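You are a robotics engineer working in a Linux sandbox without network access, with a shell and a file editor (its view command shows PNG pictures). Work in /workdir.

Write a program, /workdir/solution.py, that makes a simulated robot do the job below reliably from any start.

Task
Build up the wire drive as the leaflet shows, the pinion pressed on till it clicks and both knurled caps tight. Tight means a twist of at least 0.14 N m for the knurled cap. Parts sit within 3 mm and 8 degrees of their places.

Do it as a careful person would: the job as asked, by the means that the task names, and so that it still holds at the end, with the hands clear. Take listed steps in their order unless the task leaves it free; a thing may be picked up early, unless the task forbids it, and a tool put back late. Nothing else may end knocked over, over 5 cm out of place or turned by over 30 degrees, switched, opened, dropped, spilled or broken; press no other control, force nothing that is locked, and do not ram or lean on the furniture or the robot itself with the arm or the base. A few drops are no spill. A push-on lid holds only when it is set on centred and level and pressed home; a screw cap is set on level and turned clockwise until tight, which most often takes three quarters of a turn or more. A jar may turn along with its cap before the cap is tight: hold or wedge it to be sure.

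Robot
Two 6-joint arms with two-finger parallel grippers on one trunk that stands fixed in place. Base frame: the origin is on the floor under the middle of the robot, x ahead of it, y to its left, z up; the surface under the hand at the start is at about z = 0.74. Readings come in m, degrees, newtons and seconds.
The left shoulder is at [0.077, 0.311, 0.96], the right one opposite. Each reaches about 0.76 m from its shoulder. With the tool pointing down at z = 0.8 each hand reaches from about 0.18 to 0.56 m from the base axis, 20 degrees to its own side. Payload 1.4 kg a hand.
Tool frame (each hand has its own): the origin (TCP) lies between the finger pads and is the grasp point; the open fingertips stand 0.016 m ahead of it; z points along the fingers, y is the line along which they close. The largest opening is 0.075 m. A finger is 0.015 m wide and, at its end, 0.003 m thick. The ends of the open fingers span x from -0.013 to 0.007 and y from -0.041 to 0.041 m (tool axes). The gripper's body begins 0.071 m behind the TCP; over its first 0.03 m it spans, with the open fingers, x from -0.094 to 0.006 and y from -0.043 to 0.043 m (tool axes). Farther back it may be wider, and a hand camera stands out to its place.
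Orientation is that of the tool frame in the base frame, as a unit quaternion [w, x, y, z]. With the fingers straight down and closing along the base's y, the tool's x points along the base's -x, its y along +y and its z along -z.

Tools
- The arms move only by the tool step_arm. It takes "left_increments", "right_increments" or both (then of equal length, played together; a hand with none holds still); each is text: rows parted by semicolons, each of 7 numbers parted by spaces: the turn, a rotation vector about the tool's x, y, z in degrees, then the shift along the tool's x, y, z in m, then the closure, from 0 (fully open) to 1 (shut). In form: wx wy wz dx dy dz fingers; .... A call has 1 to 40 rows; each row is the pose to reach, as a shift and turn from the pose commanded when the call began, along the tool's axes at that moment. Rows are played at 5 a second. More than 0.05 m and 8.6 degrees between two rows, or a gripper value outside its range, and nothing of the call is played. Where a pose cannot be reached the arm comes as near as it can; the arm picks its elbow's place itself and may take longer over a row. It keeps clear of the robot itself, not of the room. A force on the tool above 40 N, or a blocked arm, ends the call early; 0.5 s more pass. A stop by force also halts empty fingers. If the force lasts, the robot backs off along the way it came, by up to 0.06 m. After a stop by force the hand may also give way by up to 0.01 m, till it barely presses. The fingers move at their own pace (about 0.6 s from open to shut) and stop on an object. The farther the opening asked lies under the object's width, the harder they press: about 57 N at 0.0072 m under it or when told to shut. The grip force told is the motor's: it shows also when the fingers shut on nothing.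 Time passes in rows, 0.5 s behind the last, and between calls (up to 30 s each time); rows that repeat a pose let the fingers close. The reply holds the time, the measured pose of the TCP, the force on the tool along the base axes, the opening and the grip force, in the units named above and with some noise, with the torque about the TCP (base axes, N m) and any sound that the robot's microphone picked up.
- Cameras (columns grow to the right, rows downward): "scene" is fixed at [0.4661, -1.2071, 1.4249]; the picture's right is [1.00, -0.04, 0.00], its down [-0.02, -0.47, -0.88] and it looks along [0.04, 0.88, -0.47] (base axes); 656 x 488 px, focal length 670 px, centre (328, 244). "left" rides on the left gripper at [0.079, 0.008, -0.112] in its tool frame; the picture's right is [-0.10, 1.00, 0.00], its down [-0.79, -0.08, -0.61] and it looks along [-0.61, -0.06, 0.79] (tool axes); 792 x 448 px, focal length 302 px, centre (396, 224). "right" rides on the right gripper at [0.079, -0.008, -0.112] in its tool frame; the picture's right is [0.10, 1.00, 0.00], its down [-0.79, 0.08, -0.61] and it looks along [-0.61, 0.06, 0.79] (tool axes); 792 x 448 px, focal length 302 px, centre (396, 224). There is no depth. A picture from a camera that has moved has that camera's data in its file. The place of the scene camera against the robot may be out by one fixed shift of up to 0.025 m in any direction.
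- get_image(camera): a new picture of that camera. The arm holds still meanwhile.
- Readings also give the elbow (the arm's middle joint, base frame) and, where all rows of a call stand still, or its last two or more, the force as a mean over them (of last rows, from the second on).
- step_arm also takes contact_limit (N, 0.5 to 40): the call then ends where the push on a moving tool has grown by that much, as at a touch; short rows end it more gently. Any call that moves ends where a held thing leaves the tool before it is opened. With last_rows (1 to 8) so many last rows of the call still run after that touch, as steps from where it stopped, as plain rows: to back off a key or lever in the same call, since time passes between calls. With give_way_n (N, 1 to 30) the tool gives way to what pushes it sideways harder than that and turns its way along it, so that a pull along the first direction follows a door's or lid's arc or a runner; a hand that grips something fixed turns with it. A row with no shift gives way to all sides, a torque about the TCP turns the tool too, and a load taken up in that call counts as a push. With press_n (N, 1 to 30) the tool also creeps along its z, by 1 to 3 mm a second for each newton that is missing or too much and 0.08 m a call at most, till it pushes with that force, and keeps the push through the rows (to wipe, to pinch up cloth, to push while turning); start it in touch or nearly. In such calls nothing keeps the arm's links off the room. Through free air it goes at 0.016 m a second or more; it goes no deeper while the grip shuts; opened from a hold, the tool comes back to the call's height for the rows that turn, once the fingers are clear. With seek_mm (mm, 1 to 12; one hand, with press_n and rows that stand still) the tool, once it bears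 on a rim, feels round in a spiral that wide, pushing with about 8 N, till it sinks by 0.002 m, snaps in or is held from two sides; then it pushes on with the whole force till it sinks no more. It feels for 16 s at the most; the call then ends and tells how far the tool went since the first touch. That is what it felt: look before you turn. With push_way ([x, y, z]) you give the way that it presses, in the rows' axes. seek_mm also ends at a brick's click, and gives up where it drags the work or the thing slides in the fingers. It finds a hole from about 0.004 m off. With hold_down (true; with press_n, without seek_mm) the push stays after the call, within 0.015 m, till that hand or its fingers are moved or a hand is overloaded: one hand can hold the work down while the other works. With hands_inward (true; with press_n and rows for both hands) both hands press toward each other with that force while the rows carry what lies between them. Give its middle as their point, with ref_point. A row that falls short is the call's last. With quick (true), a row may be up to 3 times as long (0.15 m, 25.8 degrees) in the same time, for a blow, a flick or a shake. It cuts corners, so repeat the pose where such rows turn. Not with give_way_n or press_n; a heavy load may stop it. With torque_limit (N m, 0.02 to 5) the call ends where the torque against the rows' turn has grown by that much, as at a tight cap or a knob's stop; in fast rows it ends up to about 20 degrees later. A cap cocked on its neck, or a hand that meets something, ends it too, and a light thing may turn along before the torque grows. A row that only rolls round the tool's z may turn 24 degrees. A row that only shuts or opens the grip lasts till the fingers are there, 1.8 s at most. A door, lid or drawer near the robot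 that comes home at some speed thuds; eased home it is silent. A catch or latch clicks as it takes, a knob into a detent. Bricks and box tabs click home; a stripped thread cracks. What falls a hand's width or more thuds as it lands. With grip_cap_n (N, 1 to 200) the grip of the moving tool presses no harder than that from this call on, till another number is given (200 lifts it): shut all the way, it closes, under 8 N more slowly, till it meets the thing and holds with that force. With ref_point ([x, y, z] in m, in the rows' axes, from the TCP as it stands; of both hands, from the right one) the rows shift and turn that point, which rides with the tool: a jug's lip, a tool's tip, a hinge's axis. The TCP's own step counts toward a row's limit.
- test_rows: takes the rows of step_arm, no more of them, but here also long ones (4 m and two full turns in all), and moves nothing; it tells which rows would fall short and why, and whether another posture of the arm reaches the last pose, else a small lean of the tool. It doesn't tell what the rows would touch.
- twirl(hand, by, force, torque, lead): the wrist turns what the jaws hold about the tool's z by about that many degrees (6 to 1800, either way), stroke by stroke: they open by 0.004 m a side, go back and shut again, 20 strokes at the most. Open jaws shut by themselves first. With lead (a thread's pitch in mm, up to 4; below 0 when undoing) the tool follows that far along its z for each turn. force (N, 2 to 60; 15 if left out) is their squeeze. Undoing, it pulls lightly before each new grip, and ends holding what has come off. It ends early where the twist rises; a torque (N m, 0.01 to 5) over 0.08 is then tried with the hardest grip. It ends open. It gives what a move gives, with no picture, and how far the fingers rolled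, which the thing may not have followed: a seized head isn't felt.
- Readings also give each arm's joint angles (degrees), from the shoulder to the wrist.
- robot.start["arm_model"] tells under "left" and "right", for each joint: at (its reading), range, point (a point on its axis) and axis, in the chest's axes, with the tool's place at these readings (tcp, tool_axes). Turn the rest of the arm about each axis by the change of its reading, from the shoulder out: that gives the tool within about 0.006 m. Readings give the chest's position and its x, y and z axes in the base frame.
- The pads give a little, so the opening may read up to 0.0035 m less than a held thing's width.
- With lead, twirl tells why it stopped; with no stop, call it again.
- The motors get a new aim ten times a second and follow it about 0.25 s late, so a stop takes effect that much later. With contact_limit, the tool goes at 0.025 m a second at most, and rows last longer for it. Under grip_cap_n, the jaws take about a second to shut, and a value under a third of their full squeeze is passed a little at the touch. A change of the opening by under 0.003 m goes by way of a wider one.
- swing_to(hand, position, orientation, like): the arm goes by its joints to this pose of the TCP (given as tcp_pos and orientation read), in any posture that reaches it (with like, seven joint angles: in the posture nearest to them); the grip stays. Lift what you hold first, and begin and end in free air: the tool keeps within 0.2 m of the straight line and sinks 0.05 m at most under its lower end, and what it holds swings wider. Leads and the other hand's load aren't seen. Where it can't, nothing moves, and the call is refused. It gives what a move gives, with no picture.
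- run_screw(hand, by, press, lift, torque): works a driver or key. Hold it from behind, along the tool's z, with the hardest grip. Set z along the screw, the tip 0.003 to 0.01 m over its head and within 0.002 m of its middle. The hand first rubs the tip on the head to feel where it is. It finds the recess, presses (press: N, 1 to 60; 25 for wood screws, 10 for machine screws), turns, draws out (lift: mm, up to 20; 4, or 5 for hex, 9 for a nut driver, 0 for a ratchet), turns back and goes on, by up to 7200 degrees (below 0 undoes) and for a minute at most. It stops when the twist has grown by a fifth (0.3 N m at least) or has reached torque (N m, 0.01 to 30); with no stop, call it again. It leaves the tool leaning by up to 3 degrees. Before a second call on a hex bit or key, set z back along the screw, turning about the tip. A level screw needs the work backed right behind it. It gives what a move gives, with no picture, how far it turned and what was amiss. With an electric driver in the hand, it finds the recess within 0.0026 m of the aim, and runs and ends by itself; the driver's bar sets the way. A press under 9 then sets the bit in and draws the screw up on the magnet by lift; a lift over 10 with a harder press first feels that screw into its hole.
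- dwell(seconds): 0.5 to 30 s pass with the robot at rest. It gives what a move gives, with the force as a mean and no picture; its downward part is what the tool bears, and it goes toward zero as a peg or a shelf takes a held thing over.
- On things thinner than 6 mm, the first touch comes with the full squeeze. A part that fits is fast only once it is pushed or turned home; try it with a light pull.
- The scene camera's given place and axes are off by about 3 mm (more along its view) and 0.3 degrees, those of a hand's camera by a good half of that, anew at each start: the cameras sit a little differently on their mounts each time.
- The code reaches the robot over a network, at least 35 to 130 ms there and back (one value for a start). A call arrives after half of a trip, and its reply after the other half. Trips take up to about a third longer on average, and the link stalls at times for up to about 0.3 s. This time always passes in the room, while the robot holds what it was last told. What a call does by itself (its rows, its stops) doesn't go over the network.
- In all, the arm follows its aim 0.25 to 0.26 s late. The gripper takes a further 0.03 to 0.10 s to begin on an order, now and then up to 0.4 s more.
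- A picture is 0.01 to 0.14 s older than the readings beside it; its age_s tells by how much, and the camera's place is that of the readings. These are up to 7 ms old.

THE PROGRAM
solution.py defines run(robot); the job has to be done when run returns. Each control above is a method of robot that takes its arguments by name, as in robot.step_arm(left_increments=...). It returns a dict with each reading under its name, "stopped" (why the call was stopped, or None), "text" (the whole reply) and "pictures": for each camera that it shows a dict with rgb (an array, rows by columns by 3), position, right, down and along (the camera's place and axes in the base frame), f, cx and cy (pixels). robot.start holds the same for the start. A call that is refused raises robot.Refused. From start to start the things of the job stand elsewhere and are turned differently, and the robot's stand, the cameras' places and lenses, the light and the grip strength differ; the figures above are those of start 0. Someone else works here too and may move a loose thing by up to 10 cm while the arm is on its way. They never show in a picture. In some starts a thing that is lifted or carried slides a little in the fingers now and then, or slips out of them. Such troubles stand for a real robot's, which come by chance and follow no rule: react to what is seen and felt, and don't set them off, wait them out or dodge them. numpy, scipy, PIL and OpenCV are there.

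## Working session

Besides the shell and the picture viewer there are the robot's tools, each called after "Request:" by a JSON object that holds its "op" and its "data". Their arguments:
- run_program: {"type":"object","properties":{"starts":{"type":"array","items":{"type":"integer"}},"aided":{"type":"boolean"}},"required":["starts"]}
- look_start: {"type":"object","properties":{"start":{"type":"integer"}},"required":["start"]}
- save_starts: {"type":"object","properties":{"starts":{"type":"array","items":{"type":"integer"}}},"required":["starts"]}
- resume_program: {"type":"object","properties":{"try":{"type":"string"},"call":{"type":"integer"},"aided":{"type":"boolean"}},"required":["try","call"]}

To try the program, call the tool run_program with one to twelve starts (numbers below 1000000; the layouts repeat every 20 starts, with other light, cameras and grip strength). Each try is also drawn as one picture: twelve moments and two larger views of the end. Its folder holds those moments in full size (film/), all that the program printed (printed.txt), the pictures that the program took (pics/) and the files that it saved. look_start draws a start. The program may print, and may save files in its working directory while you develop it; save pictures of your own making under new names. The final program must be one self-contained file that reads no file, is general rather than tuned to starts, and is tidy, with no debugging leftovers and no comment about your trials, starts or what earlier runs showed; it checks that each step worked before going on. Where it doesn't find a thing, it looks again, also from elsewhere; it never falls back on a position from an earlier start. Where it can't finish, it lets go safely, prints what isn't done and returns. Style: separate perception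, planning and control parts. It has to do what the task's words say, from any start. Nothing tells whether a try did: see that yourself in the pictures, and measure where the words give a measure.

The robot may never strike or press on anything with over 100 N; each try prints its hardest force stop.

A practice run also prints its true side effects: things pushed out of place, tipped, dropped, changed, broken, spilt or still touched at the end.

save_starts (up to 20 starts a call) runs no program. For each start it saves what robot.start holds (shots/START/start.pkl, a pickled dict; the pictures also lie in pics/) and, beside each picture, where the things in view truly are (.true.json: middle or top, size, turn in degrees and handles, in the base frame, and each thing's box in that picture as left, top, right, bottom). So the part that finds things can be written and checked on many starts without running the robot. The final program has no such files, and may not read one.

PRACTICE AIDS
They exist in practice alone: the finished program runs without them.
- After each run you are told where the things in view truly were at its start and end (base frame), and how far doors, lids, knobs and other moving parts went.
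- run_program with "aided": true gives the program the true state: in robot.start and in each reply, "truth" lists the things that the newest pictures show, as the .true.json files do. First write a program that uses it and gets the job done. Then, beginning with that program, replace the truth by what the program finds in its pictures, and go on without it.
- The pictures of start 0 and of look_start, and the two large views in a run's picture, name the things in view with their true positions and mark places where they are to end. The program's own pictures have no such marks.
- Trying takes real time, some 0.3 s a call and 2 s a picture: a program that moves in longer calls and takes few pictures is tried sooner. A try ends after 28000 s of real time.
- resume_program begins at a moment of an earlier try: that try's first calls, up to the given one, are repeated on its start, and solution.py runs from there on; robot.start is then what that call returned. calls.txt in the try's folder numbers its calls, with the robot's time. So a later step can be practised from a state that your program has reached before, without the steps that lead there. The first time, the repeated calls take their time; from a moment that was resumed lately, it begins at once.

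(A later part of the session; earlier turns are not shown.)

```bash
cd /workdir && cat src/f_chain.py src/g_plan.py
```

```text
# ----------------------------------------------------------------------------
# The arms' kinematics, and their calibration against the housing.
# Joint angles are in radians here.
# ----------------------------------------------------------------------------

def tool_rotation(yaw, tilt):
    """Fingers down, then tilted so that they point ahead, and turned to the yaw."""
    return turn_z(yaw) @ turn((0, -np.radians(tilt), 0)) @ np.diag([-1.0, 1.0, -1.0])


class Chain:
    """One arm's joints. Every method takes one posture or an array of them."""

    USED = [0, 1, 3, 4, 5, 6]
    ELBOW = 2

    def __init__(self, start, side):
        model = start["arm_model"][side]
        chest = pose(start["chest position"], Rotation.from_matrix(np.transpose(start["chest axes"])).as_matrix())
        self.rest = np.radians(model["at"])[self.USED]
        self.low, self.high = np.radians(model["range"])[self.USED].T
        self.axes = unit(np.array(model["axis"])[self.USED]) @ chest[:3, :3].T
        self.points = apply(chest, model["point"])[self.USED]
        self.end = chest @ pose(model["tcp"], Rotation.from_matrix(np.transpose(model["tool_axes"])).as_matrix())
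        self.twists = np.zeros((6, 4, 4))
        self.twists[:, :3, :3] = np.cross(np.eye(3)[None], self.axes[:, None])
        self.twists[:, :3, 3] = -np.cross(self.axes, self.points)
        self.shoulder = self.points[0]

    def forward(self, angles):
        """The tool's pose, and each joint's axis and a point on it."""
        change = (np.asarray(angles) - self.rest)[..., None, None]
        moves = np.eye(4) + np.sin(change) * self.twists + (1 - np.cos(change)) * (self.twists @ self.twists)
        for joint in range(1, 6):
            moves[..., joint, :, :] = moves[..., joint - 1, :, :] @ moves[..., joint, :, :]
        axes = (moves[..., :3, :3] @ self.axes[..., None])[..., 0]
        points = (moves[..., :3, :3] @ self.points[..., None])[..., 0] + moves[..., :3, 3]
        return moves[..., 5, :, :] @ self.end, axes, points

    def tool(self, angles):
        return self.forward(angles)[0]

    def solve(self, targets, guess=None):
        """The postures for an array of tool poses, and which of them were reached."""
        targets, lever = np.asarray(targets), 0.2
        if guess is None:
            offset = targets[:, :2, 3] - self.shoulder[:2]
            bearing = np.arctan2(offset[:, 1], offset[:, 0])
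            heading = np.arctan2(-targets[:, 0, 1], targets[:, 1, 1])
            guess = np.tile(np.radians([0.0, 45, 70, 55, 90, 0]), (len(targets), 1))
            guess[:, 0], guess[:, 5] = bearing, np.radians(wrap(np.degrees(bearing - heading)))
        postures, open_ = np.broadcast_to(guess, (len(targets), 6)).copy(), np.arange(len(targets))
        for _ in range(16):
            tools, axes, points = self.forward(postures[open_])
            twist = np.cross(tools[:, :3, :3], targets[open_, :3, :3], axis=1).sum(2) / 2
            miss = np.c_[targets[open_, :3, 3] - tools[:, :3, 3], lever * twist]
            rates = np.concatenate([np.cross(axes, tools[:, None, :3, 3] - points), lever * axes], axis=2)
            step = np.linalg.solve(rates @ rates.transpose(0, 2, 1) + 2e-5 * np.eye(6), rates @ miss[..., None])[..., 0]
            postures[open_] += step / np.maximum(1.0, np.abs(step).max(1, keepdims=True) / 0.4)
            postures[:, self.ELBOW] = np.maximum(postures[:, self.ELBOW], np.radians(22))
            open_ = open_[np.abs(miss).max(1) > 2e-5]
            if not len(open_):
                break
        return postures, np.abs(self.tool(postures) - targets).max((1, 2)) < 3e-4

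    def room(self, angles):
        """How many degrees a posture keeps from the joints' limits and from a straight elbow."""
        limits = np.minimum(angles - self.low, self.high - angles).min(-1)
        return np.minimum(np.degrees(limits), np.degrees(angles[..., self.ELBOW]) - 30)

    def loads(self, angles):
        """The joints' torques under the arm's own weight, in N m."""
        tool, axes, points = self.forward(angles)
        arm = (points[..., 1:4, :] + points[..., 2:5, :]) / 2
        wrist = points[..., 5:, :] + np.array([[0], [0.06]]) * tool[..., None, :3, 2]
        levers = np.concatenate([arm, wrist], axis=-2)[..., None, :, :] - points[..., None, :]
        masses = np.triu(np.ones((6, 5)), -1) * (1.4, 1.0, 0.45, 0.4, 0.6)
        return np.sum(np.cross(np.sum(levers * masses[..., None], axis=-2), -9.81 * UP) * axes, axis=-1)


class Calibration:
    """Estimates the housing's pose together with how each arm differs from its readings: an offset
    and a sag under load for each joint, and a shift of the tool. It takes and gives poses in the
    housing's frame; until that is sighted, the middle of the search area stands in for it."""

    MEAN = np.r_[np.zeros(6), np.radians([0, 0, 0.1, 0.05, 0.25, 0]), np.zeros(3)]
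    DEVIATION = np.r_[np.radians([1.5, 1.5, 1.5, 2.5, 2.5, 3]), np.radians([1e-3, 0.06, 0.15, 0.2, 0.2, 1e-3]),
                      np.full(3, 2 * MM)]
    PLAY = spread(0.6, 0.18)

    def __init__(self, chains):
        self.chains, self.sightings = chains, []
        self.columns = {side: np.arange(15) + 15 * i for i, side in enumerate(chains)}
        self.errors = np.tile(self.MEAN, 2)
        self.housing = level_pose(SEARCH_MIDDLE)
        self.covariance = None

    def offsets(self, side, loads):
        errors = self.errors[self.columns[side]]
        return errors[:6] + errors[6:12] * loads

    def shift(self, side):
        return pose(self.errors[self.columns[side]][12:])

    def tools(self, side, angles):
        """The tool's true poses at these readings."""
        chain = self.chains[side]
        return inverse(self.housing) @ chain.tool(angles + self.offsets(side, chain.loads(angles))) @ self.shift(side)

    def sensitivity(self, side, angles, loads):
        """The tool's true pose in the base frame, and how it changes with the errors."""
        tool, axes, points = self.chains[side].forward(angles + self.offsets(side, loads))
        tool = tool @ self.shift(side)
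        joints = np.vstack([(np.cross(axes, tool[:3, 3] - points) @ tool[:3, :3]).T, (axes @ tool[:3, :3]).T])
        rates = np.zeros((6, 36))
        rates[:, self.columns[side]] = np.hstack([joints, joints * loads, np.eye(6, 3)])
        return tool, rates

    def readings_for(self, side, tools, guess=None):
        """The joint readings at which the tool truly stands at these poses, and which can be reached."""
        chain = self.chains[side]
        angles, reached = chain.solve(self.housing @ np.asarray(tools) @ inverse(self.shift(side)), guess)
        return angles - self.offsets(side, chain.loads(angles - self.offsets(side, chain.loads(angles)))), reached

    def doubt(self, side, angles):
        """The covariance of the housing's pose as seen from the tool."""
        tool, rates = self.sensitivity(side, angles, self.chains[side].loads(angles))
        seen = inverse(tool) @ self.housing
        rates = carrier(seen) @ rates
        rates[:, 30:] = -np.eye(6)
        return rates @ self.covariance @ rates.T + carried(self.PLAY, seen)

    def add(self, side, angles, seen, covariance):
        """Takes in the housing's pose as seen in the tool's frame."""
        weight = np.linalg.inv(4 * covariance + carried(self.PLAY, seen))
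        if not self.sightings:
            self.housing = self.housing @ self.tools(side, angles) @ seen
        self.sightings.append((side, angles, self.chains[side].loads(angles), seen, weight))
        stiffness = np.r_[np.tile(self.DEVIATION, 2), 1, 1, 1, np.radians([0.05, 0.05]), 1] ** -2
        for round_ in range(3 if len(self.sightings) < 14 else 2):
            information = np.diag(stiffness)
            tilt = np.cross(UP, self.housing[2, :3])
            pull = stiffness * np.r_[np.tile(self.MEAN, 2) - self.errors, 0, 0, 0, tilt[:2], 0]
            for hand, posture, loads, sight, weight in self.sightings:
                tool, rates = self.sensitivity(hand, posture, loads)
                rates, miss = carrier(sight) @ rates, step_between(self.housing, tool @ sight)
                rates[:, 30:] = -np.eye(6)
                if round_:
                    weight = weight / max(1.0, miss @ weight @ miss / 20)
                information += rates.T @ weight @ rates
                pull -= rates.T @ weight @ miss
            self.covariance = np.linalg.inv(information)
            step = self.covariance @ pull
            self.errors, self.housing = self.errors + step[:30], nudged(self.housing, step[30:])


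# ----------------------------------------------------------------------------
# Planning: what stands where, grips that suit both ends of a part's way,
# and paths around things. All poses are in the housing's frame.
# ----------------------------------------------------------------------------

PAD, FINGERTIP = np.array([0, 0, 11.5 * MM]), np.array([0, 0, 15.5 * MM])
TILTS = (-30, -20, -10, 0, 8, 14, 20, 25, 30, 35, 40, 44, 50, 55)
LEAST_PLAY = 5 * MM
RELAY_AREA = np.array([(-0.14, -0.34), (0.05, 0.42)])


class Scene:
    """What is believed to stand where."""

    def __init__(self):
        self.loose, self.fitted, self.holders = [], [], {}

    def loose_of(self, kind):
        return [part for part in self.loose if part.kind is kind]

    def unfitted(self, kind):
        return sum(step[0] is kind for step in STEPS) - sum(part.kind is kind for part in self.fitted)

    def fixtures(self, without=None):
        """The housing, first, with what is fitted to it, as (shape, pose)."""
        return [(HOUSING, np.eye(4))] + [(part.kind.shape, part.frame) for part in self.fitted if part is not without]

    def things(self, without=None):
        holders = [(HOLDER, frame) for frame in self.holders.values()]
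        loose = [(part.kind.shape, part.frame) for part in self.loose if part is not without]
        return self.fixtures(without) + holders + loose

    def admit(self, new):
        """Takes in a sighting, unless it is faint or a better one stands against it."""
        kind = new.kind
        if new.score < 0.2 or any(kind.shape.meets(new.frame, *fixture) for fixture in self.fixtures()):
            return
        known = next((part for part in self.loose if part.is_like(new)), None)
        if known:
            if new.score / new.distance > known.score / max(known.distance, 0.2):
                known.frame, known.distance = new.frame, new.distance
            known.score = max(known.score, new.score)
            new = known
        else:
            rivals = [part for part in self.loose if part.meets(new) or new.meets(part)]
            kin = [part for part in self.loose_of(kind) if part not in rivals]
            if len(kin) >= self.unfitted(kind) and new.score < 0.45:
                rivals.append(min(kin, key=lambda part: part.score))
            if any(part.score >= new.score for part in rivals):
                return
            log('  new', kind.name, '%.2f' % new.score, mm(new.frame[:3, 3]), round(yaw_of(new.frame)), [part.kind.name for part in rivals]) #D
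            self.loose = [part for part in self.loose if part not in rivals] + [new]
        if kind.rest:
            self.holders[kind] = new.frame


class Terrain:
    """The heights of things on a millimetre grid, widened by several margins."""

    MARGINS = (1, 2, 3, 4, 6, 10, 15)
    CORNER = WORK_AREA[0]

    def __init__(self, things):
        heights = np.full(np.round((WORK_AREA[1] - self.CORNER) / MM).astype(int), BENCH, np.float32)
        for shape, frame in things:
            for planes, _, _, corners in shape.solids:
                cells = (apply(frame, corners)[:, :2] - self.CORNER) / MM
                low, high = (np.clip(edge, 0, heights.shape).astype(int) for edge in (cells.min(0), cells.max(0) + 1))
                normals = planes[:, :3] @ frame[:3, :3].T
                places = (np.moveaxis(np.mgrid[low[0]:high[0], low[1]:high[1]], 0, -1) + 0.5) * MM + self.CORNER
                rises = np.where(np.abs(normals[:, 2]) < 1e-4, 1e-4, normals[:, 2])
                levels = (normals @ frame[:3, 3] - planes[:, 3] - places @ normals[:, :2].T) / rises
                top, bottom = levels[..., rises > 0].min(-1), levels[..., rises < 0].max(-1)
                patch = heights[low[0]:high[0], low[1]:high[1]]
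                patch[...] = np.where(top > bottom, np.maximum(patch, top), patch)
        self.maps, self.highest = [], heights.max()
        for growth in np.diff((0,) + self.MARGINS):
            span = np.arange(-growth, growth + 1)
            reach = growth + (0.5 if len(self.maps) % 2 else 0.2)
            heights = cv2.dilate(heights, np.uint8(np.hypot(span, span[:, None]) <= reach))
            self.maps.append(heights)

    def clearance(self, frames, cloud, above=np.inf):
        """The widest margin that the cloud keeps at each pose, in m; 0 if none.
        Upward it need keep no more than `above`."""
        points = np.float32(frames[:, None, :3, 3]) + np.float32(cloud) @ np.float32(frames[:, :3, :3]).transpose(0, 2, 1)
        owner, index = np.nonzero(points[..., 2] < self.highest + self.MARGINS[-1] * MM)
        points = points[owner, index]
        cells = np.clip(((points[:, :2] - self.CORNER) / MM).astype(int), 0, np.array(self.maps[0].shape) - 1)
        result, heights = np.full(len(frames), self.MARGINS[-1] * MM), points[:, 2]
        for level in reversed(range(len(self.MARGINS))):
            near = heights < self.maps[level][cells[:, 0], cells[:, 1]] + min(self.MARGINS[level] * MM, above)
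            owner, cells, heights = owner[near], cells[near], heights[near]
            result[owner] = self.MARGINS[level - 1] * MM if level else 0.0
        return result


class Grip:
    """A hold with the hand's yaw and tilt, and so the tool's pose in the part's frame."""

    def __init__(self, hold, yaw, tilt):
        self.hold, self.yaw, self.tilt = hold, yaw, tilt
        rotation = tool_rotation(yaw, tilt)
        self.tool = pose(hold.middle - rotation @ PAD, rotation)


class Move:
    """One hand takes a part with a grip, as if it stood at `source`, and brings it to `target`."""

    def __init__(self, side, grip, source, target, cost):
        self.side, self.grip, self.source, self.target, self.cost = side, grip, source, target, cost


def backed_off(tools, distance):
    """Tool poses drawn back, half along the vertical and half along their fingers."""
    result = np.array(tools)
    result[..., :3, 3] += distance * unit(UP - result[..., :3, 2])
    return result


def spun(kind, frame, step=10):
    """The poses in which a part looks as it does in this one."""
    return np.array([frame @ level_pose((0, 0, 0), spin) for spin in (range(0, 360, step) if kind.is_round else [0])])


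class Planner:
    def __init__(self, calibration):
        self.calibration = calibration

    def postures(self, side, tools):
        """The postures for these tool poses, and the room each leaves: below 0 if out of reach."""
        angles, reached = self.calibration.readings_for(side, tools)
        return angles, np.where(reached, self.calibration.chains[side].room(angles), -99.0)

    def strain(self, side, tools, rise):
        """What it costs to work at each pose and to rise from it; infinite if out of reach."""
        costs = np.full(len(tools), np.inf)
        slant = np.degrees(np.arccos(np.clip(-tools[:, 2, 2], -1, 1)))
        hopeful = np.flatnonzero(slant < 62)
        if len(hopeful):
            angles, room = self.postures(side, tools[hopeful])
            good = room >= 2
            hopeful, angles, room = hopeful[good], angles[good], room[good]
        if len(hopeful):
            room = np.minimum(room, self.postures(side, tools[hopeful] + pose(UP * rise) - np.eye(4))[1])
            wrist = np.degrees(np.abs(angles[:, 4:] - (np.pi / 2, 0))) @ (0.05, 0.02)
            costs[hopeful] = np.where(room < 2, np.inf, 0.8 * np.maximum(12 - room, 0) + wrist)
        return costs + 0.1 * slant + 0.3 * np.maximum(slant - 35, 0)

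    @staticmethod
    def crowding(tools, opening, terrain):
        """What it costs to come so near to things; infinite if the hand would touch one."""
        cloud = hand_cloud(opening)
        body = cloud[:, 2] < -25 * MM
        free = terrain.clearance(tools, cloud[body]) - 2 * MM
        for back in (0, 12 * MM, 25 * MM):
            free = np.minimum(free, terrain.clearance(backed_off(tools, back), cloud[~body], 0.8 * MM))
        return np.where(free < 0.5 * MM, np.inf, 3.0 * np.maximum(4 - free / MM, 0))

    def costs(self, side, frames, grips, rise, terrain):
        """The cost of each grip at each pose of a part, as an array of grips by poses."""
        tools = (frames[None] @ np.array([grip.tool for grip in grips])[:, None]).reshape(-1, 4, 4)
        costs = self.strain(side, tools, rise)
        for hold in {grip.hold for grip in grips}:
            chosen = np.repeat([grip.hold is hold for grip in grips], len(frames)) & np.isfinite(costs)
            costs[chosen] += hold.cost / 2 + self.crowding(tools[chosen], hold.width + min(hold.play, LEAST_PLAY), terrain)
        return costs.reshape(len(grips), len(frames))

    def opening(self, tool, hold, terrain):
        """How wide to open: so that the fingers keep as far from the part as from its neighbours."""
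        for play in np.arange(hold.play, LEAST_PLAY, -2 * MM):
            cloud = hand_cloud(hold.width + play)
            if terrain.clearance(tool[None], cloud[cloud[:, 2] > -45 * MM], 0.0)[0] >= min(play / 2, 3 * MM):
                return hold.width + play
        return hold.width + min(hold.play, LEAST_PLAY)

    def ends(self, kind, frame, rise, terrain):
        """For each hand and grip that suits a part at this pose: the cost, and the pose as spun for it."""
        grips = GRIPS[kind]
        frames, ends = spun(kind, frame), {}
        for side in self.calibration.chains:
            for grip, costs in zip(grips, self.costs(side, frames, grips, rise, terrain)):
                if np.isfinite(costs.min()):
                    ends[side, grip] = costs.min(), frames[costs.argmin()]
        return ends

    @staticmethod
    def direct(takings, settings):
        """The cheapest move between two ends, or None."""
        moves = [Move(*key, takings[key][1], settings[key][1], takings[key][0] + settings[key][0])
                 for key in takings if key in settings]
        return min(moves, key=lambda move: move.cost, default=None)

    def relay(self, kind, takings, settings, terrain):
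        """The move to a free spot on the bench that makes for the cheapest way in two moves, or None."""
        room = grid(np.array([(-0.02, -0.02), (0.021, 0.021)]), 0.005, 0.02)
        spots = [spot for spot in grid(RELAY_AREA, 0.06, BENCH) if terrain.clearance(pose(spot)[None], room)[0] > 0.01]
        frames = np.array([level_pose(spot, yaw) for spot in spots for yaw in range(0, 360, 20)])

        def tables(ends):
            for side in self.calibration.chains:
                grips = sorted((grip for hand, grip in ends if hand == side), key=lambda grip: ends[side, grip][0])[:4]
                for grip in grips:
                    yield (side, grip), ends[side, grip][0] + self.costs(side, frames, [grip], HOVER, terrain)[0]

        firsts, seconds = dict(tables(takings)), dict(tables(settings))
        if not firsts or not seconds:
            return None
        onward = np.min(list(seconds.values()), axis=0)
        if kind.is_round:
            onward = np.repeat(onward.reshape(len(spots), -1).min(1), len(frames) // len(spots))
        cramped = np.where(terrain.clearance(frames, kind.shape.cloud + UP * 1 * MM, 0.0) > 10 * MM, 0, np.inf)
        moves = []
        for key, costs in firsts.items():
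            source = takings[key][1]
            costs = costs + onward + cramped + 20 * np.linalg.norm(frames[:, :3, 3] - source[:3, 3], axis=1)
            moves.append(Move(*key, source, frames[costs.argmin()], costs.min()))
        return min((move for move in moves if np.isfinite(move.cost)), key=lambda move: move.cost, default=None)

    def hook(self, part, terrain):
        """How to draw out a part that no grip suits: the hand, the tool's pose with its shut fingers
        laid flat over the part's far upper edge, and the pull; or None."""
        body = apply(part.frame, part.kind.shape.cloud)
        crown = body[body[:, 2] > body[:, 2].max() - 2 * MM]
        middle, shares, hooks = np.r_[crown[:, :2].mean(0), body[:, 2].max()], np.linspace(0, 1, 5), []
        for heading, veer in itertools.product(range(-100, 101, 5), (-20, 0, 20)):
            pull = turn_z(heading + veer) @ (-60 * MM, 0, 0)
            free = terrain.clearance(np.array([pose(share * pull + UP * MM) for share in shares]), body, 0.0)
            if free.min() < min(free[0], 3 * MM):
                continue
            ahead, aside, _ = ((crown - middle) @ turn_z(heading)).T
            tip = middle + turn_z(heading) @ (ahead[np.abs(aside) < 7 * MM].max(initial=0) + 9 * MM, 0, 0)
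            rotations = [tool_rotation(heading, tilt) @ turn_z(roll) for tilt in (45, 52, 58) for roll in (-90, 90)]
            tools = np.array([pose(tip + share * pull - r @ FINGERTIP, r) for r in rotations for share in shares])
            for side in self.calibration.chains:
                costs = self.strain(side, tools, HOVER)
                costs[np.isfinite(costs)] += self.crowding(tools[np.isfinite(costs)], 0.0, terrain)
                for tool, way in zip(tools[::len(shares)], costs.reshape(len(rotations), -1)):
                    hooks.append((way.mean() + 0.1 * abs(veer) - 0.5 * free[-1] / MM, side, tool, pull))
        return min((hook for hook in hooks if np.isfinite(hook[0])), key=lambda hook: hook[0], default=[None])[1:]

    def stroke(self, cap, terrain):
        """The longest clockwise turn of a cap about its axis: the hand, the tool's pose at
        the start, and the angle; or None."""
        frames = np.array([cap @ level_pose((0, 0, 0), -spin) for spin in range(0, 720, 6)])
        grips, strokes = GRIPS[CAP], []
        for side in self.calibration.chains:
            for grip, costs in zip(grips, np.tile(self.costs(side, frames[:60], grips, HOVER, terrain), 2)):
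                postures = self.postures(side, frames @ grip.tool)[0]
                smooth = np.r_[np.abs(np.diff(postures, axis=0)).max(1) < 0.5, False]
                for first in np.flatnonzero(costs[:60] < 12):
                    count = min(np.argmin((costs[first:] < 12) & smooth[first:]), 28)
                    if count > 6:
                        strokes.append((costs[first:first + count].mean() - count, side, frames[first] @ grip.tool, 6 * count - 6))
        return min(strokes, key=lambda stroke: stroke[0])[1:] if strokes else None

    def lifted(self, side, tool, height):
        """The posture with the tool raised, and drawn toward the shoulder if its reach calls for it."""
        shoulder = apply(inverse(self.calibration.housing), self.calibration.chains[side].shoulder)
        inward = unit((shoulder - tool[:3, 3]) * (1, 1, 0))
        angles, room = self.postures(side, [shifted(tool, UP * height + inward * pull) for pull in np.arange(0, 0.15, 0.01)])
        return angles[np.argmax(room >= 0)] if np.any(room >= 0) else None

    def route(self, side, angles, goal, cloud, terrain, descent=0.0):
        """Postures that lead to the goal, clear of the terrain, or None. It rises no higher than it
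        must, and comes down on the goal from `descent` above at least."""
        start = self.calibration.tools(side, angles)
        (last,), (room,) = self.postures(side, [goal])
        if room < -6:
            return None
        ends = np.array([start, goal])
        snug = terrain.clearance(ends, cloud)
        rises = (0.0, 0.02, 0.045, 0.08, 0.12, 0.17, 0.23)
        firsts = {rise: self.lifted(side, start, rise) if rise else angles for rise in rises}
        seconds = {rise: self.lifted(side, goal, max(rise, descent)) if rise + descent else last for rise in rises}

        def is_clear(first, second):
            steps = np.linspace(first, second, 2 + int(np.degrees(np.abs(second - first).max()) / 1.5))
            tools = self.calibration.tools(side, steps)
            away = np.linalg.norm(tools[:, None, :3, 3] - ends[:, :3, 3], axis=2)
            needed = np.minimum((snug - 2.5 * MM + 0.12 * away).min(1), 14 * MM)
            return np.all(terrain.clearance(tools, cloud) >= needed)

        firsts = {rise: via for rise, via in firsts.items() if via is not None and is_clear(angles, via)}
        seconds = {rise: via for rise, via in seconds.items() if via is not None and is_clear(via, last)}
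        for up, down in sorted(itertools.product(firsts, seconds), key=sum):
            if is_clear(firsts[up], seconds[down]):
                return np.array([firsts[up], seconds[down], last])
        return None


GRIPS = {kind: [Grip(hold, yaw, tilt) for hold in kind.holds for yaw in hold.yaws for tilt in TILTS] for kind, _ in STEPS}
```

```bash
cd /workdir && cat src/h_hand.py src/i_look.py
```

```text
# ----------------------------------------------------------------------------
# Control: the arms with their grippers and cameras
# ----------------------------------------------------------------------------

class Trouble(Exception):
    """Something did not go as planned."""


def camera_pose(picture):
    axes = np.transpose([picture["right"], picture["down"], picture["along"]])
    return pose(picture["position"], Rotation.from_matrix(axes).as_matrix())


class Hand:
    """`reading` and `command` are the tool's poses as the robot has them; `tool` is its true pose in
    the housing's frame, with the `correction` from the last picture. `held` is the pose of the
    `load` in the tool's frame."""

    ROW_TURN, MOST_ROWS = 7.5, 40
    REST_ERROR = 2 * MM

    def __init__(self, robot, side, calibration):
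        self.robot, self.side, self.calibration = robot, side, calibration
        self.chain = calibration.chains[side]
        self.opening, self.load, self.hold, self.held, self.partner = FULL_OPENING, None, None, None, None
        self.note(robot.start)
        self.command, self.drift, self.correction = self.reading, (0.7 * MM) ** 2, np.eye(4)
        picture = robot.start["pictures"][side]
        self.stated_mount = self.mount = inverse(self.reading) @ camera_pose(picture)
        self.fingers_found = False
        self.find_fingers(picture)

    def note(self, reply):
        w, x, y, z = reply[self.side + "_orientation"]
        self.angles = np.radians(reply[self.side + "_joint angles"])[Chain.USED]
        self.note_pose(pose(reply[self.side + "_tcp_pos"], Rotation.from_quat([x, y, z, w]).as_matrix()))
        self.gap, self.force = reply[self.side + "_finger_gap"], np.array(reply[self.side + "_force"])
        self.torque = np.array(reply[self.side + "_wrist_torque"])
        self.stopped, self.text = reply["stopped"], reply["text"]

    def note_pose(self, reading):
        self.reading = reading
        self.angles = self.chain.solve([reading], self.angles)[0][0]

    @property
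    def tool(self):
        return self.correction @ self.calibration.tools(self.side, self.angles)

    @property
    def load_frame(self):
        return self.tool @ self.held

    def burden(self):
        """What the hand holds, as a list of (shape, pose)."""
        return [(self.load.kind.shape, self.load_frame)] if self.load else []

    def cloud(self):
        carried_along = [apply(self.held, self.load.kind.shape.cloud)] if self.load else []
        return np.vstack([hand_cloud(max(self.gap, self.opening))] + carried_along)

    def find_fingers(self, picture):
        """Corrects the camera's place on the gripper by where the fingers show in its picture."""
        doubt = carried(spread(1.5, 0.05), inverse(self.stated_mount))
        fit = search_shape(View(picture, self.stated_mount), finger_pair(self.gap), [np.eye(4)], doubt)
        log('fingers %.2f' % fit.score, mmd(np.eye(4), fit.frame)) #D
        if fit.score > 0.7:
            self.mount, self.fingers_found = inverse(fit.frame) @ self.stated_mount, True

    def photograph(self):
        picture = self.robot.get_image(camera=self.side)["pictures"][self.side]
        self.note_pose(camera_pose(picture) @ inverse(self.stated_mount))
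        if not self.fingers_found and self.opening == FULL_OPENING:
            self.find_fingers(picture)
        return picture

    def view_of(self, picture, things=(), tool=None):
        """A picture of this hand's camera, with the hand and these (shape, pose) as its screens."""
        tool = self.tool if tool is None else tool
        screens = fingers_at(tool, self.gap) + [(PALM, tool)] + list(things)
        return View(picture, tool @ self.mount, [(shape, frame, 1.2 * MM) for shape, frame in screens])

    def play(self, readings, free=False, **options):
        """Sends the arm through these poses, one a row, and tells whether it got to the end.
        `free` says that it ends up touching nothing."""
        closure = np.clip(1 - self.opening / FULL_OPENING, 0, 1)
        for first in range(0, len(readings), self.MOST_ROWS):
            batch = readings[first:first + self.MOST_ROWS]
            steps = [step_between(self.command, reading) for reading in batch]
            rows = ";".join(" ".join(f"{v:.5f}" for v in (*np.degrees(s[3:]), *s[:3], closure)) for s in steps)
            reply = self.robot.step_arm(**{self.side + "_increments": rows}, **options)
            self.note(reply)
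            self.partner.note(reply)
            log('   ', self.side[0], 'rows', len(batch), options or '', 'miss', mm(self.reading[:3, 3] - batch[-1][:3, 3]), 'F', self.force, 'T', self.torque * 100, 'gap %.1f' % (self.gap * 1e3), extra(self)) #D
            self.track([self.command] + batch, free)
            if self.load and not self.opening and (self.gap < self.hold.width / 3 or "left the tool" in self.text):
                self.load = None
                raise Trouble("the part slipped out of the fingers")
            if self.stopped:
                return False
        return True

    def track(self, path, free):
        """Keeps up with the commanded pose, which rows are steps from and which no reading tells."""
        if not self.stopped:
            self.command = path[-1]
            self.drift += (0.06 * MM) ** 2
            gain = free * self.drift / (self.drift + self.REST_ERROR ** 2)
            self.command, self.drift = blend(self.command, self.reading, gain), (1 - gain) * self.drift
        elif "row's line" in self.stopped:
            passed = [blend(a, b, share) for a, b in zip(path, path[1:]) for share in np.linspace(0, 1, 9)]
            self.command = min(passed, key=lambda frame: np.dot(distance_between(frame, self.reading), (1, MM)))
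            self.drift += (1 * MM) ** 2
        else:
            self.command, self.drift = self.reading, self.REST_ERROR ** 2
            self.partner.command = self.partner.reading

    def follow(self, postures, pace=35 * MM):
        """Moves through free air along straight lines in joint space, easing in and out."""
        corners = np.vstack([self.angles, postures])
        fine = np.vstack([np.linspace(a, b, 20, endpoint=False) for a, b in zip(corners, corners[1:])] + [corners[-1]])
        tools = self.chain.tool(fine)
        moves = np.array([distance_between(a, b) for a, b in zip(tools, tools[1:])])
        progress = np.r_[0, np.cumsum(np.maximum(moves[:, 0] / pace, moves[:, 1] / self.ROW_TURN))]
        lengths = np.r_[0.4, np.ones(int(np.ceil(progress[-1]))), 0.45, 0.15, 0.0]
        marks = np.cumsum(lengths) / lengths.sum() * progress[-1]
        rows = self.chain.tool(np.transpose([np.interp(marks, progress, joint) for joint in fine.T]))
        return self.play(list(rows), free=True)

    def line(self, *targets, pace=8 * MM, turn_pace=5.0, onward=False, **options):
        """Moves the tool along straight lines through these true poses. Going `onward`, the way that
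        it came, it will trail its command much as it does now, and aims off for that."""
        lead = onward * 0.8 * (self.command - self.reading)[:3, 3]
        postures, reached = self.calibration.readings_for(self.side, inverse(self.correction) @ targets, self.angles)
        if not reached.all():
            raise Trouble("a pose is out of reach")
        corners, rows = [self.command] + [shifted(tool, lead) for tool in self.chain.tool(postures)], []
        for start, end in zip(corners, corners[1:]):
            count = 1 + int(np.max(np.divide(distance_between(start, end), (pace, turn_pace))))
            rows += [blend(start, end, (k + 1) / count) for k in range(count)]
        return self.play(rows, **options)

    def carry(self, *frames, **options):
        """Moves the load along straight lines through these poses."""
        return self.line(*(frame @ inverse(self.held) for frame in frames), **options)

    def relax(self):
        """Takes the strain out of the arm."""
        self.line(self.tool, pace=4 * MM)

    def set_opening(self, opening, **options):
        self.opening = opening
        self.play([self.command], **options)

    def heard(self, *sounds):
        return any(sound in line for line in self.text.splitlines() if line.startswith("heard") for sound in sounds)


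class Rig:
    """Both hands. One works at a time, while the other waits out of its way."""

    PARKING = ((0.25, 0.46, 1.0), 20, 0)

    def __init__(self, robot):
        self.calibration = Calibration({side: Chain(robot.start, side) for side in ("right", "left")})
        self.hands = {side: Hand(robot, side, self.calibration) for side in self.calibration.chains}
        for hand, partner in itertools.permutations(self.hands.values()):
            hand.partner = partner
        self.scene, self.planner, self.active = Scene(), Planner(self.calibration), None

    def terrain(self, without=None):
        return Terrain(self.scene.things(without))

    def station(self, hand, position, yaw, tilt, midline=0.0):
        """A pose that is given in the base frame for the left hand, and mirrored for the right."""
        x, y, z = position
        if hand.side == "right":
            y, yaw = midline - y, -yaw
        return inverse(self.calibration.housing) @ pose((x, y, z), tool_rotation(yaw, tilt))

    def travel(self, hand, goal, descent=0.0):
        if self.active is not hand:
            self.park()
        self.active, hand.correction = hand, np.eye(4)
        postures = self.planner.route(hand.side, hand.angles, goal, hand.cloud(), self.terrain(), descent)
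        if postures is None:
            raise Trouble("there is no free path")
        if not hand.follow(postures):
            raise Trouble("the arm met something on its way")

    def park(self):
        if self.active:
            self.travel(self.active, self.station(self.active, *self.PARKING))
        self.active = None


# ----------------------------------------------------------------------------
# Perception: looking with the hands' cameras, and keeping the scene up to date
# ----------------------------------------------------------------------------

class Surveyor:
    # Poses of the left hand in the base frame: position, yaw and tilt.
    LOOKOUTS = [((0.36, 0.10, 0.99), -15, 5), ((0.42, 0.01, 0.89), -35, 30), ((0.53, 0.13, 0.93), -70, 18),
                ((0.50, 0.24, 0.96), 0, 22), ((0.36, 0.29, 0.98), 0, 0), ((0.52, 0.33, 0.87), -25, 35),
                ((0.575, 0.14, 0.85), -80, 40)]
    MIDLINE = -0.05

    def __init__(self, rig):
        self.rig, self.scene, self.calibration = rig, rig.scene, rig.calibration

    def observe(self, hand):
        """Takes a picture, and refines the calibration and the hand's pose by the housing in it."""
        picture, hand.correction = hand.photograph(), np.eye(4)
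        view = hand.view_of(picture, self.scene.things()[1:] + hand.burden())
        if self.calibration.sightings:
            fit = search_shape(view, HOUSING, [np.eye(4)], 4 * self.calibration.doubt(hand.side, hand.angles), 4)
        else:
            fit = find_housing(view)
        log('  housing %.2f %d' % (fit.score, fit.count), mmd(np.eye(4), fit.frame)) #D
        if fit.score > 0.55 and fit.count > 60:
            seen = inverse(hand.tool) @ fit.frame
            self.calibration.add(hand.side, hand.angles, seen, fit.covariance)
            hand.correction = inverse(hand.tool @ seen)
        keep(hand, picture, self.scene) #D
        return picture

    def survey(self, hand):
        """Looks over this hand's half of the bench."""
        pictures = [(self.look_out(hand, lookout), hand.angles) for lookout in self.LOOKOUTS]
        if not self.calibration.sightings:
            raise Trouble("the housing was not found")
        for picture, angles in pictures:
            self.take_stock(hand, picture, self.calibration.tools(hand.side, angles))

    def look_out(self, hand, lookout):
        hand.opening = FULL_OPENING
        self.rig.travel(hand, self.rig.station(hand, *lookout, self.MIDLINE))
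        return self.observe(hand)

    def search(self, kind):
        """Looks from one place after another, till a loose part of this kind shows."""
        for hand in sorted(self.rig.hands.values(), key=lambda hand: hand is not self.rig.active):
            for lookout in self.LOOKOUTS:
                self.take_stock(hand, self.look_out(hand, lookout))
                if self.scene.loose_of(kind):
                    return
        raise Trouble("the part was not found")

    def take_stock(self, hand, picture, tool=None, area=WORK_AREA):
        """Enters the loose parts that a picture shows in the scene, and strikes out those that are gone."""
        palette = Palette(hand.view_of(picture, self.scene.fixtures(), tool))
        sightings = []
        for part in list(self.scene.loose):
            if hand.view_of(picture, self.scene.things(part), tool).shows_well(part.kind.shape, part.frame):
                sightings.append(sight_part(palette, part.kind, [part.frame]))
                if sightings[-1].score < 0.07:
                    log('  gone', part.kind.name, mm(part.frame[:3, 3]), '%.2f' % sightings[-1].score) #D
                    self.scene.loose.remove(part)
        for kind in filter(self.scene.unfitted, dict(STEPS)):
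            for guesses in palette.guesses(kind, area, 4):
                if not any(sure.score > 0.55 and sure.meets(Part(kind, guesses[0])) for sure in sightings):
                    sightings.append(sight_part(palette, kind, guesses))
        for sighting in sorted(sightings, key=lambda sighting: -sighting.score):
            self.scene.admit(sighting)

    def locate(self, hand, part, reach, look_around=False):
        """Measures a loose part's pose from close by; it is within `reach` mm and degrees of where it was."""
        picture = self.observe(hand)
        hand.correction = np.eye(4)
        if look_around:
            self.take_stock(hand, picture, area=part.middle[:2] + np.array([[-0.16], [0.16]]))
            if part not in self.scene.loose:
                raise Trouble("the part is no longer where it was")
        view = hand.view_of(picture, self.scene.things(part))
        prior = part.frame
        fit = search_shape(view, part.kind.shape, [prior], resting_doubt(prior, reach))
        log('  locate %.2f %d' % (fit.score, fit.count), mmd(prior, fit.frame), truly(part.kind, fit.frame)) #D
        if fit.score < 0.4:
            self.scene.loose.remove(part)
            raise Trouble("the part is no longer where it was")
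        part.frame = slid_to(prior, fit.frame)
        hand.correction = part.frame @ inverse(fit.frame)

    def measure_load(self, hand, lifted=True):
        """Finds how the load sits in the fingers. Their closing may have pushed it; once lifted,
        it may have slid, or even turned."""
        view = hand.view_of(self.observe(hand), self.scene.things())
        shape, prior = hand.load.kind.shape, hand.load_frame
        pinch = inverse(pose(PAD)) @ hand.held
        fit = fit_shape([view], shape, prior, carried(spread(0.6, (0.5, 0.7, 0.7)), pinch), blurs=(2, 1.2, 0.8))
        slips = [carried(spread((3, 0.7, 3), turns), pinch) for turns in (1, (1, 8, 3))]
        line = '  held %d %.2f %s' % (fit.count, fit.score, mmd(prior, fit.frame)) #D
        for doubt in slips if lifted else [resting_doubt(prior, 3)]:
            other = search_shape(view, shape, [prior], doubt)
            line += ' %.2f %s' % (other.score, mmd(prior, other.frame) + ' SLID' if other.beats(fit, 0.05) else '') #D
            fit = other if other.beats(fit, 0.05) else fit
        log(line, truly(hand.load.kind, fit.frame)) #D
        hand.held = inverse(hand.tool) @ fit.frame

    def inspect(self, hand, part, frame):
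        """The fit of a part that should sit at this pose."""
        view, shape = hand.view_of(self.observe(hand), self.scene.things(part)), part.kind.shape
        near = fit_shape([view], shape, frame, spread(1, (0.7, 0.7, 3)))
        far = search_shape(view, shape, [frame], spread(4, 6))
        log('  inspect %.2f %.2f %d' % (near.score, far.score, near.count), mmd(frame, near.frame), mmd(frame, far.frame), truly(part.kind, frame)) #D
        return far if far.beats(near, 0.15) else near
```

```bash
cd /workdir && cat src/j_work.py src/k_job.py devlog.py
```

```text
# ----------------------------------------------------------------------------
# Control: picking parts up, setting them down and fitting them
# ----------------------------------------------------------------------------

class Fitter:
    LOOK_DISTANCE = 45 * MM
    # Where to aim, in mm from a seat, at each try to get a part onto it.
    AIMS = ((0, 0), (0, 0), (-1.3, 0), (1.3, 0), (0, 1.3), (0, -1.3), (-2.5, 0), (2.5, 0))
    # For the caps: the squeezes in N to run one down and to tighten it; and the twists in N m,
    # with the joints' friction, that end a stroke and that a tight cap must stand.
    LIGHT_GRIP, FIRM_GRIP = 18, 40
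    STROKE_TWIST, TIGHT_TWIST = 0.22, 0.34

    def __init__(self, rig, surveyor):
        self.rig, self.surveyor, self.scene, self.planner = rig, surveyor, rig.scene, rig.planner

    def approach(self, part, move):
        """Brings the hand to where it sees the part closely, and looks."""
        hand, tool = self.rig.hands[move.side], move.source @ move.grip.tool
        hand.opening = self.planner.opening(tool, move.grip.hold, self.rig.terrain(part))
        self.rig.travel(hand, backed_off(tool, self.LOOK_DISTANCE))
        self.surveyor.locate(hand, part, 5, look_around=True)
        source = part.kind.spun_like(part.frame, move.source)
        if np.isinf(self.planner.costs(move.side, source[None], [move.grip], part.rise, self.rig.terrain(part))):
            raise Trouble("the grip does not suit the part as it lies")

    def pick(self, part, move):
        hand, hold = self.rig.hands[move.side], move.grip.hold

        def source():
            return part.kind.spun_like(part.frame, move.source)

        hand.opening = opening = self.planner.opening(source() @ move.grip.tool, hold, self.rig.terrain(part))
        hand.line(backed_off(source() @ move.grip.tool, 22 * MM), free=True)
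        self.surveyor.locate(hand, part, 2)
        target = source() @ move.grip.tool
        hand.line(backed_off(target, 14 * MM), target, pace=4 * MM, onward=True, contact_limit=15)
        log('  at grip', mmd(target, hand.tool)) #D
        if 1.8 * MM < distance_between(hand.tool, target)[0] < 5 * MM:
            hand.line(target, onward=True, contact_limit=10)
            log('  at grip', mmd(target, hand.tool)) #D
        if distance_between(hand.tool, target)[0] < 3 * MM:
            hand.set_opening(0.0, grip_cap_n=200)
            if abs(hand.gap + 1.3 * MM - hold.width) < 2.5 * MM:
                self.scene.loose.remove(part)
                part.frame = source()
                hand.load, hand.hold, hand.held = part, hold, inverse(hand.tool) @ part.frame
                hand.held[1, 3] = inverse(move.grip.tool)[1, 3]
                self.surveyor.measure_load(hand, lifted=False)
                hand.line(raised(hand.tool, part.rise), pace=5 * MM, free=True, contact_limit=25)
                return
            hand.set_opening(opening)
        self.withdraw(hand)
        raise Trouble("the fingers missed the part")

    def draw_out(self, part):
        """Slides a part along the bench with the shut fingers, to where it may be gripped."""
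        hook = self.planner.hook(part, self.rig.terrain(part))
        if not hook:
            self.scene.loose.remove(part)
            raise Trouble("no grip suits the part")
        side, tool, pull = hook
        log('HOOK', part.kind.name, side, mm(part.frame[:3, 3]), mm(pull), clock()) #D
        hand = self.rig.hands[side]
        hand.opening = 1 * MM
        self.rig.travel(hand, shifted(raised(tool, 25 * MM), pull / 2))
        self.surveyor.observe(hand)
        hand.line(raised(tool, 12 * MM), pace=4 * MM, free=True)
        self.surveyor.observe(hand)
        pressed = raised(tool, -6 * MM)
        hand.line(pressed, shifted(pressed, pull), pace=2.5 * MM, contact_limit=20)
        part.frame = shifted(part.frame, (hand.tool - tool)[:3, 3] * (0.85, 0.85, 0))
        part.score = min(part.score, 0.25)
        hand.line(raised(hand.tool, 25 * MM), pace=4 * MM, free=True)

    def withdraw(self, hand):
        hand.line(backed_off(hand.tool, 8 * MM), backed_off(hand.tool, 32 * MM), pace=6 * MM, free=True)

    def release(self, hand):
        """Lets go of the load and draws back. Returns the part, with the pose it was left in."""
        hand.relax()
        part, hand.load = hand.load, None
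        part.frame = hand.tool @ hand.held
        hand.set_opening(self.planner.opening(hand.tool, hand.hold, self.rig.terrain()))
        self.withdraw(hand)
        return part

    def put_down(self, hand, frame):
        """Sets the load down on the bench, or a guide in its holder."""
        if hand.load.kind.rest:
            self.lower(hand, frame)
        else:
            self.rig.travel(hand, raised(frame, HOVER) @ inverse(hand.held))
            self.surveyor.measure_load(hand)
            hand.correction = np.eye(4)
            hand.carry(raised(frame, 5 * MM), raised(frame, -3 * MM), pace=3 * MM, contact_limit=12)
        part = self.release(hand)
        part.frame = slid_to(frame, part.frame)
        self.scene.loose.append(part)

    def align(self, hand, aim):
        """Brings the load to just over its pin or slot."""
        entry = hand.load.kind.entry
        for _ in range(2):
            hand.carry(raised(aim, entry + 9 * MM), raised(aim, entry + 4.5 * MM), pace=3 * MM, free=True)
            self.surveyor.measure_load(hand)
            if lean_of(hand.load_frame) < 2:
                break
        for height in (4, 3.3, 2.6):
            log('  aligned', mmd(aim, hand.load_frame)) #D
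            if np.linalg.norm((hand.load_frame - aim)[:2, 3]) < 0.8 * MM:
                break
            hand.carry(raised(aim, entry + height * MM), onward=True)

    def lower(self, hand, seat):
        """Gets the load down its pin or into its slot, trying around the place if it lands on a rim.
        A pinion or a cap is only set on."""
        kind = hand.load.kind
        self.rig.travel(hand, raised(seat, kind.entry + HOVER) @ inverse(hand.held))
        self.surveyor.measure_load(hand)
        for offset in self.AIMS:
            aim = shifted(seat, np.r_[offset, 0] * MM)
            self.align(hand, aim)
            hand.carry(raised(aim, kind.entry - (4 if kind is CAP else 5.5) * MM), pace=2 * MM, onward=True, contact_limit=14)
            self.surveyor.measure_load(hand)
            across, height = np.linalg.norm((hand.load_frame - seat)[:2, 3]), (hand.load_frame - seat)[2, 3]
            log('  entered', mmd(seat, hand.load_frame)) #D
            if kind is CAP and across < 1.6 * MM and height < kind.entry - 1 * MM:
                return
            if height < kind.entry - 2.5 * MM:
                if kind in (PINION, CAP):
                    return
                hand.carry(raised(seat, -2 * MM), pace=3 * MM, contact_limit=15)
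                log('  down', mmd(seat, hand.load_frame)) #D
                if (hand.load_frame - seat)[2, 3] < 3.5 * MM:
                    return
            hand.line(raised(hand.tool, 6 * MM), pace=3 * MM, free=True)
        raise Trouble("the part does not go onto its seat")

    def press_home(self, hand, seat):
        """Presses harder step by step till the load clicks."""
        for depth in (2, 5, 8, 11, 14):
            hand.carry(raised(seat, -depth * MM), pace=2 * MM, contact_limit=30)
            if hand.heard("snap", "click"):
                return
        raise Trouble("the pinion did not click home")

    def fit(self, hand, seat):
        kind = hand.load.kind
        self.lower(hand, seat @ level_pose((0, 0, 0), 3 * kind.swing))
        if kind is PINION:
            self.press_home(hand, seat)
        if kind.swing:
            hand.carry(raised(seat, 0.5 * MM) @ level_pose((0, 0, 0), -kind.swing), turn_pace=1.5)
        part, rest = self.release(hand), raised(seat, THREAD_LENGTH * (kind is CAP))
        fit = self.surveyor.inspect(hand, part, rest)
        if self.sits(fit, rest):
            part.frame = rest
            self.scene.fitted.append(part)
            return part
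        if fit.score > 0.4:
            part.frame = fit.frame
            self.scene.loose.append(part)
        raise Trouble("the part does not sit right")

    @staticmethod
    def sits(fit, seat):
        length, angle = distance_between(seat, fit.frame)
        return fit.score > 0.4 and length < 2.5 * MM and angle < 5

    def tighten(self, cap, seat):
        """Screws a cap down, stroke by stroke, till it stands a firm twist."""
        stroke = self.planner.stroke(seat, self.rig.terrain(cap))
        if not stroke:
            raise Trouble("no grip suits the cap")
        side, start, sweep = stroke
        log('STROKE', side, sweep, clock()) #D
        hand, opening = self.rig.hands[side], CAP.holds[0].width + 8 * MM
        hand.opening = opening
        self.rig.travel(hand, backed_off(raised(start, THREAD_LENGTH), 25 * MM))
        height = self.surveyor.inspect(hand, cap, cap.frame).frame[2, 3] - seat[2, 3]

        def wind(angle, **options):
            now = -yaw_of(hand.tool @ inverse(start))
            angles = np.linspace(now, angle, 2 + int(abs(angle - now) / 6.5))[1:]
            tools = [turned_about(raised(start, height - 0.5 * MM), seat[:3, 3], turn_z(-a)) for a in angles]
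            return hand.line(*tools, pace=4 * MM, **{"turn_pace": 7, **options})

        def stands_twist():
            for angle in range(18, min(sweep, 70), 6):
                wind(angle, turn_pace=3)
                if hand.torque[2] > self.TIGHT_TWIST:
                    return True
            return False

        resists = is_tight = False
        for _ in range(int(1.3 * 360 * THREAD_LENGTH / THREAD_PITCH / sweep) + 3):
            wind(0, free=True)
            hand.set_opening(0.0, grip_cap_n=self.FIRM_GRIP if resists else self.LIGHT_GRIP)
            if resists:
                is_tight, resists = stands_twist(), False
            else:
                resists = not wind(sweep, torque_limit=self.STROKE_TWIST)
                height = max(0.0, height - THREAD_PITCH * sweep / 360)
            hand.set_opening(opening)
            if is_tight:
                break
        self.withdraw(hand)
        cap.frame = raised(seat, height)
        if not (is_tight and self.sits(self.surveyor.inspect(hand, cap, cap.frame), seat)):
            raise Trouble("the cap is not tight")


# ----------------------------------------------------------------------------
# The job: survey the bench, then fetch and fit each part in the leaflet's order
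# ----------------------------------------------------------------------------

class Job:
    MOST_ATTEMPTS = 10
    RELAY_COST = 15

    def __init__(self, robot):
        self.rig = Rig(robot)
        self.scene, self.planner = self.rig.scene, self.rig.planner
        self.surveyor = Surveyor(self.rig)
        self.fitter = Fitter(self.rig, self.surveyor)

    def survey(self):
        for hand in self.rig.hands.values():
            self.surveyor.survey(hand)
        for part in self.scene.loose: log('have', part.kind.name, '%.2f' % part.score, mm(part.frame[:3, 3]), round(yaw_of(part.frame)), truly(part.kind, part.frame)) #D

    def plan(self, kind, seat):
        """A part, and the cheapest move that brings it to the seat or else to a handier place, if any does."""
        plans = [(np.inf, max(self.scene.loose_of(kind), key=lambda part: part.score), None)]
        for part in self.scene.loose_of(kind):
            terrain = self.rig.terrain(part)
            takings = self.planner.ends(kind, part.frame, part.rise, terrain)
            settings = self.planner.ends(kind, seat, kind.entry + HOVER, terrain)
            move = self.planner.direct(takings, settings)
            if move:
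                plans.append((move.cost, part, move))
            if not kind.rest and (not move or move.cost > 2 * self.RELAY_COST):
                move = self.planner.relay(kind, takings, settings, terrain)
                if move:
                    plans.append((move.cost + self.RELAY_COST, part, move))
        return min(plans, key=lambda plan: plan[0])[1:]

    def install(self, kind, seat):
        """Fetches a part and fits it, by way of a place on the bench if need be."""
        for _ in range(4):
            if not self.scene.loose_of(kind):
                self.surveyor.search(kind)
            part, move = self.plan(kind, seat)
            if not move:
                self.fitter.draw_out(part)
                continue
            hand = self.rig.hands[move.side]
            log('STEP', kind.name, move.side, 'hold', kind.holds.index(move.grip.hold), move.grip.yaw, move.grip.tilt, 'yaws', round(yaw_of(move.source)), round(yaw_of(move.target)), 'from', mm(move.source[:3, 3]), 'to', mm(move.target[:3, 3]), 'cost', round(move.cost), clock()) #D
            self.fitter.approach(part, move)
            self.fitter.pick(part, move)
            if np.allclose(move.target[:3, 3], seat[:3, 3]):
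                return self.fitter.fit(hand, move.target)
            self.fitter.put_down(hand, move.target)
        raise Trouble("the part cannot be brought to its seat")

    def free_hand(self):
        """After a trouble: puts back what the hand still holds, or lets go and draws back."""
        hand = self.rig.active
        if hand and hand.load:
            hand.line(raised(hand.tool, 30 * MM), pace=5 * MM, contact_limit=25)
            self.fitter.put_down(hand, hand.load.frame)
        elif hand and not hand.opening:
            hand.set_opening(hand.gap + 8 * MM)
            self.fitter.withdraw(hand)

    def persist(self, action, *arguments):
        for _ in range(self.MOST_ATTEMPTS):
            try:
                self.free_hand()
                return action(*arguments)
            except Trouble as trouble:
                log('TROUBLE', trouble, clock()) #D
                last = trouble
                if 'not found' in str(trouble) or 'no grip' in str(trouble): break #D
        raise last


def run(robot):
    job = Job(robot)
    job.survey()
    for kind, position in STEPS:
        seat = pose(np.array(position) * MM)
        part = job.persist(job.install, kind, seat)
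        if kind is CAP:
            job.persist(job.fitter.tighten, part, seat)
    job.rig.park()
import pickle,os,time,copy
_n=[0];_t0=time.process_time();_now=[0];_calls=[0]
np.set_printoptions(precision=1,suppress=True,linewidth=200)
def log(*a):
    with open('log.txt','a') as f: print(*a,file=f)
def clock(): return 'call %d t=%.0f cpu=%.0f'%(_calls[0],_now[0],time.process_time()-_t0)
def mm(v): return np.round(np.asarray(v)*1e3,1)
def mmd(a,b):
    if a is None:return ''
    s=np.r_[b[:3,3]-a[:3,3],turn_vector(b@inverse(a))];return '[%.1f %.1f %.1f|%.1f %.1f %.1f]'%(*s[:3]*1e3,*np.degrees(s[3:]))
def extra(h):
    t=' ## '.join(l for l in h.text.split('\n') if "joints allow" not in l and not l.startswith(('time_s','left_','right_','chest','truth','stops so far')))
    return t.replace('the force on the tool changed by as much as was asked','LIMIT').replace('; the commanded pose now lies on the row\'s line, as far along as the tool got','')[:300]
_rig=[None];_ri=Rig.__init__
def _init(s,r): _rig[0]=s;_ri(s,r)
Rig.__init__=_init
def keep(hand,picture,scene):
    _n[0]+=1;log('  pic',_n[0],clock())
    st=dict(calibration=hand.calibration,loose=[(p.kind.name,p.frame,p.score) for p in scene.loose],fitted=[(p.kind.name,p.frame) for p in scene.fitted],holders={k.name:f for k,f in scene.holders.items()})
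    pic={**picture,'rgb':cv2.imencode('.png',np.asarray(picture['rgb']))[1]}
    pickle.dump(dict(picture=pic,side=hand.side,tool=hand.tool,mount=hand.mount,gap=hand.gap,angles=hand.angles,held=hand.held,load=hand.load and hand.load.kind.name,truth=_truth[0],call=_calls[0],
      hands={s:{k:getattr(h,k) for k in ('command','drift','mount','stated_mount','opening','fingers_found')} for s,h in _rig[0].hands.items()},correction=hand.correction,opening=hand.opening,hold=hand.load and hand.load.kind.holds.index(hand.hold),cal={k:v for k,v in hand.calibration.__dict__.items() if k!='chains'},
      **{k:v for k,v in st.items() if k!='calibration'}),open('k%03d.pkl'%_n[0],'wb'))
class Spy:
    def __init__(s,r):
        s.r=r;s.start=r.start;s.Refused=r.Refused;_truth[0]=r.start.get('truth');pickle.dump(dict(r.start),open('start.pkl','wb'))
    def __getattr__(s,n):
        def call(**k):
            out=getattr(s.r,n)(**k);_calls[0]+=1;_now[0]=out.get('time_s',_now[0])
            if out.get('truth') is not None and n=='get_image': _truth[0]=out['truth']
            return out
        return call
_truth=[None];_run=run
def run(robot):
    try: return _run(Spy(robot))
    except BaseException:
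        import traceback;log(traceback.format_exc());print(traceback.format_exc()[-400:])
    finally: log('END',clock())
def truly(kind,frame):
    """true offset of the nearest part of this kind from the frame"""
    best=''
    key={'drive gear':'gear','inlet pressure arm':'inlet','outlet pressure arm':'outlet'}.get(kind.name,kind.name);d0=1
    half={PINION:10.3,GEAR:11,ROLL:6,CAP:8.3,BLUE_GUIDE:8.7,BRASS_GUIDE:8.7,INLET_ARM:16.3,OUTLET_ARM:16.3,TENSIONER:11}[kind]*MM
    for t in _truth[0] or ():
        if key in t['name']:
            yaw=0 if kind.is_round else wrap(t['yaw']+90)
            off={INLET_ARM:(0.0122,-0.0292,0),OUTLET_ARM:(0.0122,0.0292,0),TENSIONER:(-0.0445,0,0)}.get(kind,(0,0,0))
            p=np.array(t['centre'])+turn_z(yaw)@off-(0.52,-0.05,0.808+half)-frame[:3,3]
            if np.linalg.norm(p[:2])<d0: d0=np.linalg.norm(p[:2]);best='TRUE %s yaw %.0f tilt %s'%(mm(p),wrap(t['yaw']+90),t.get('tilt'))
    return best
```

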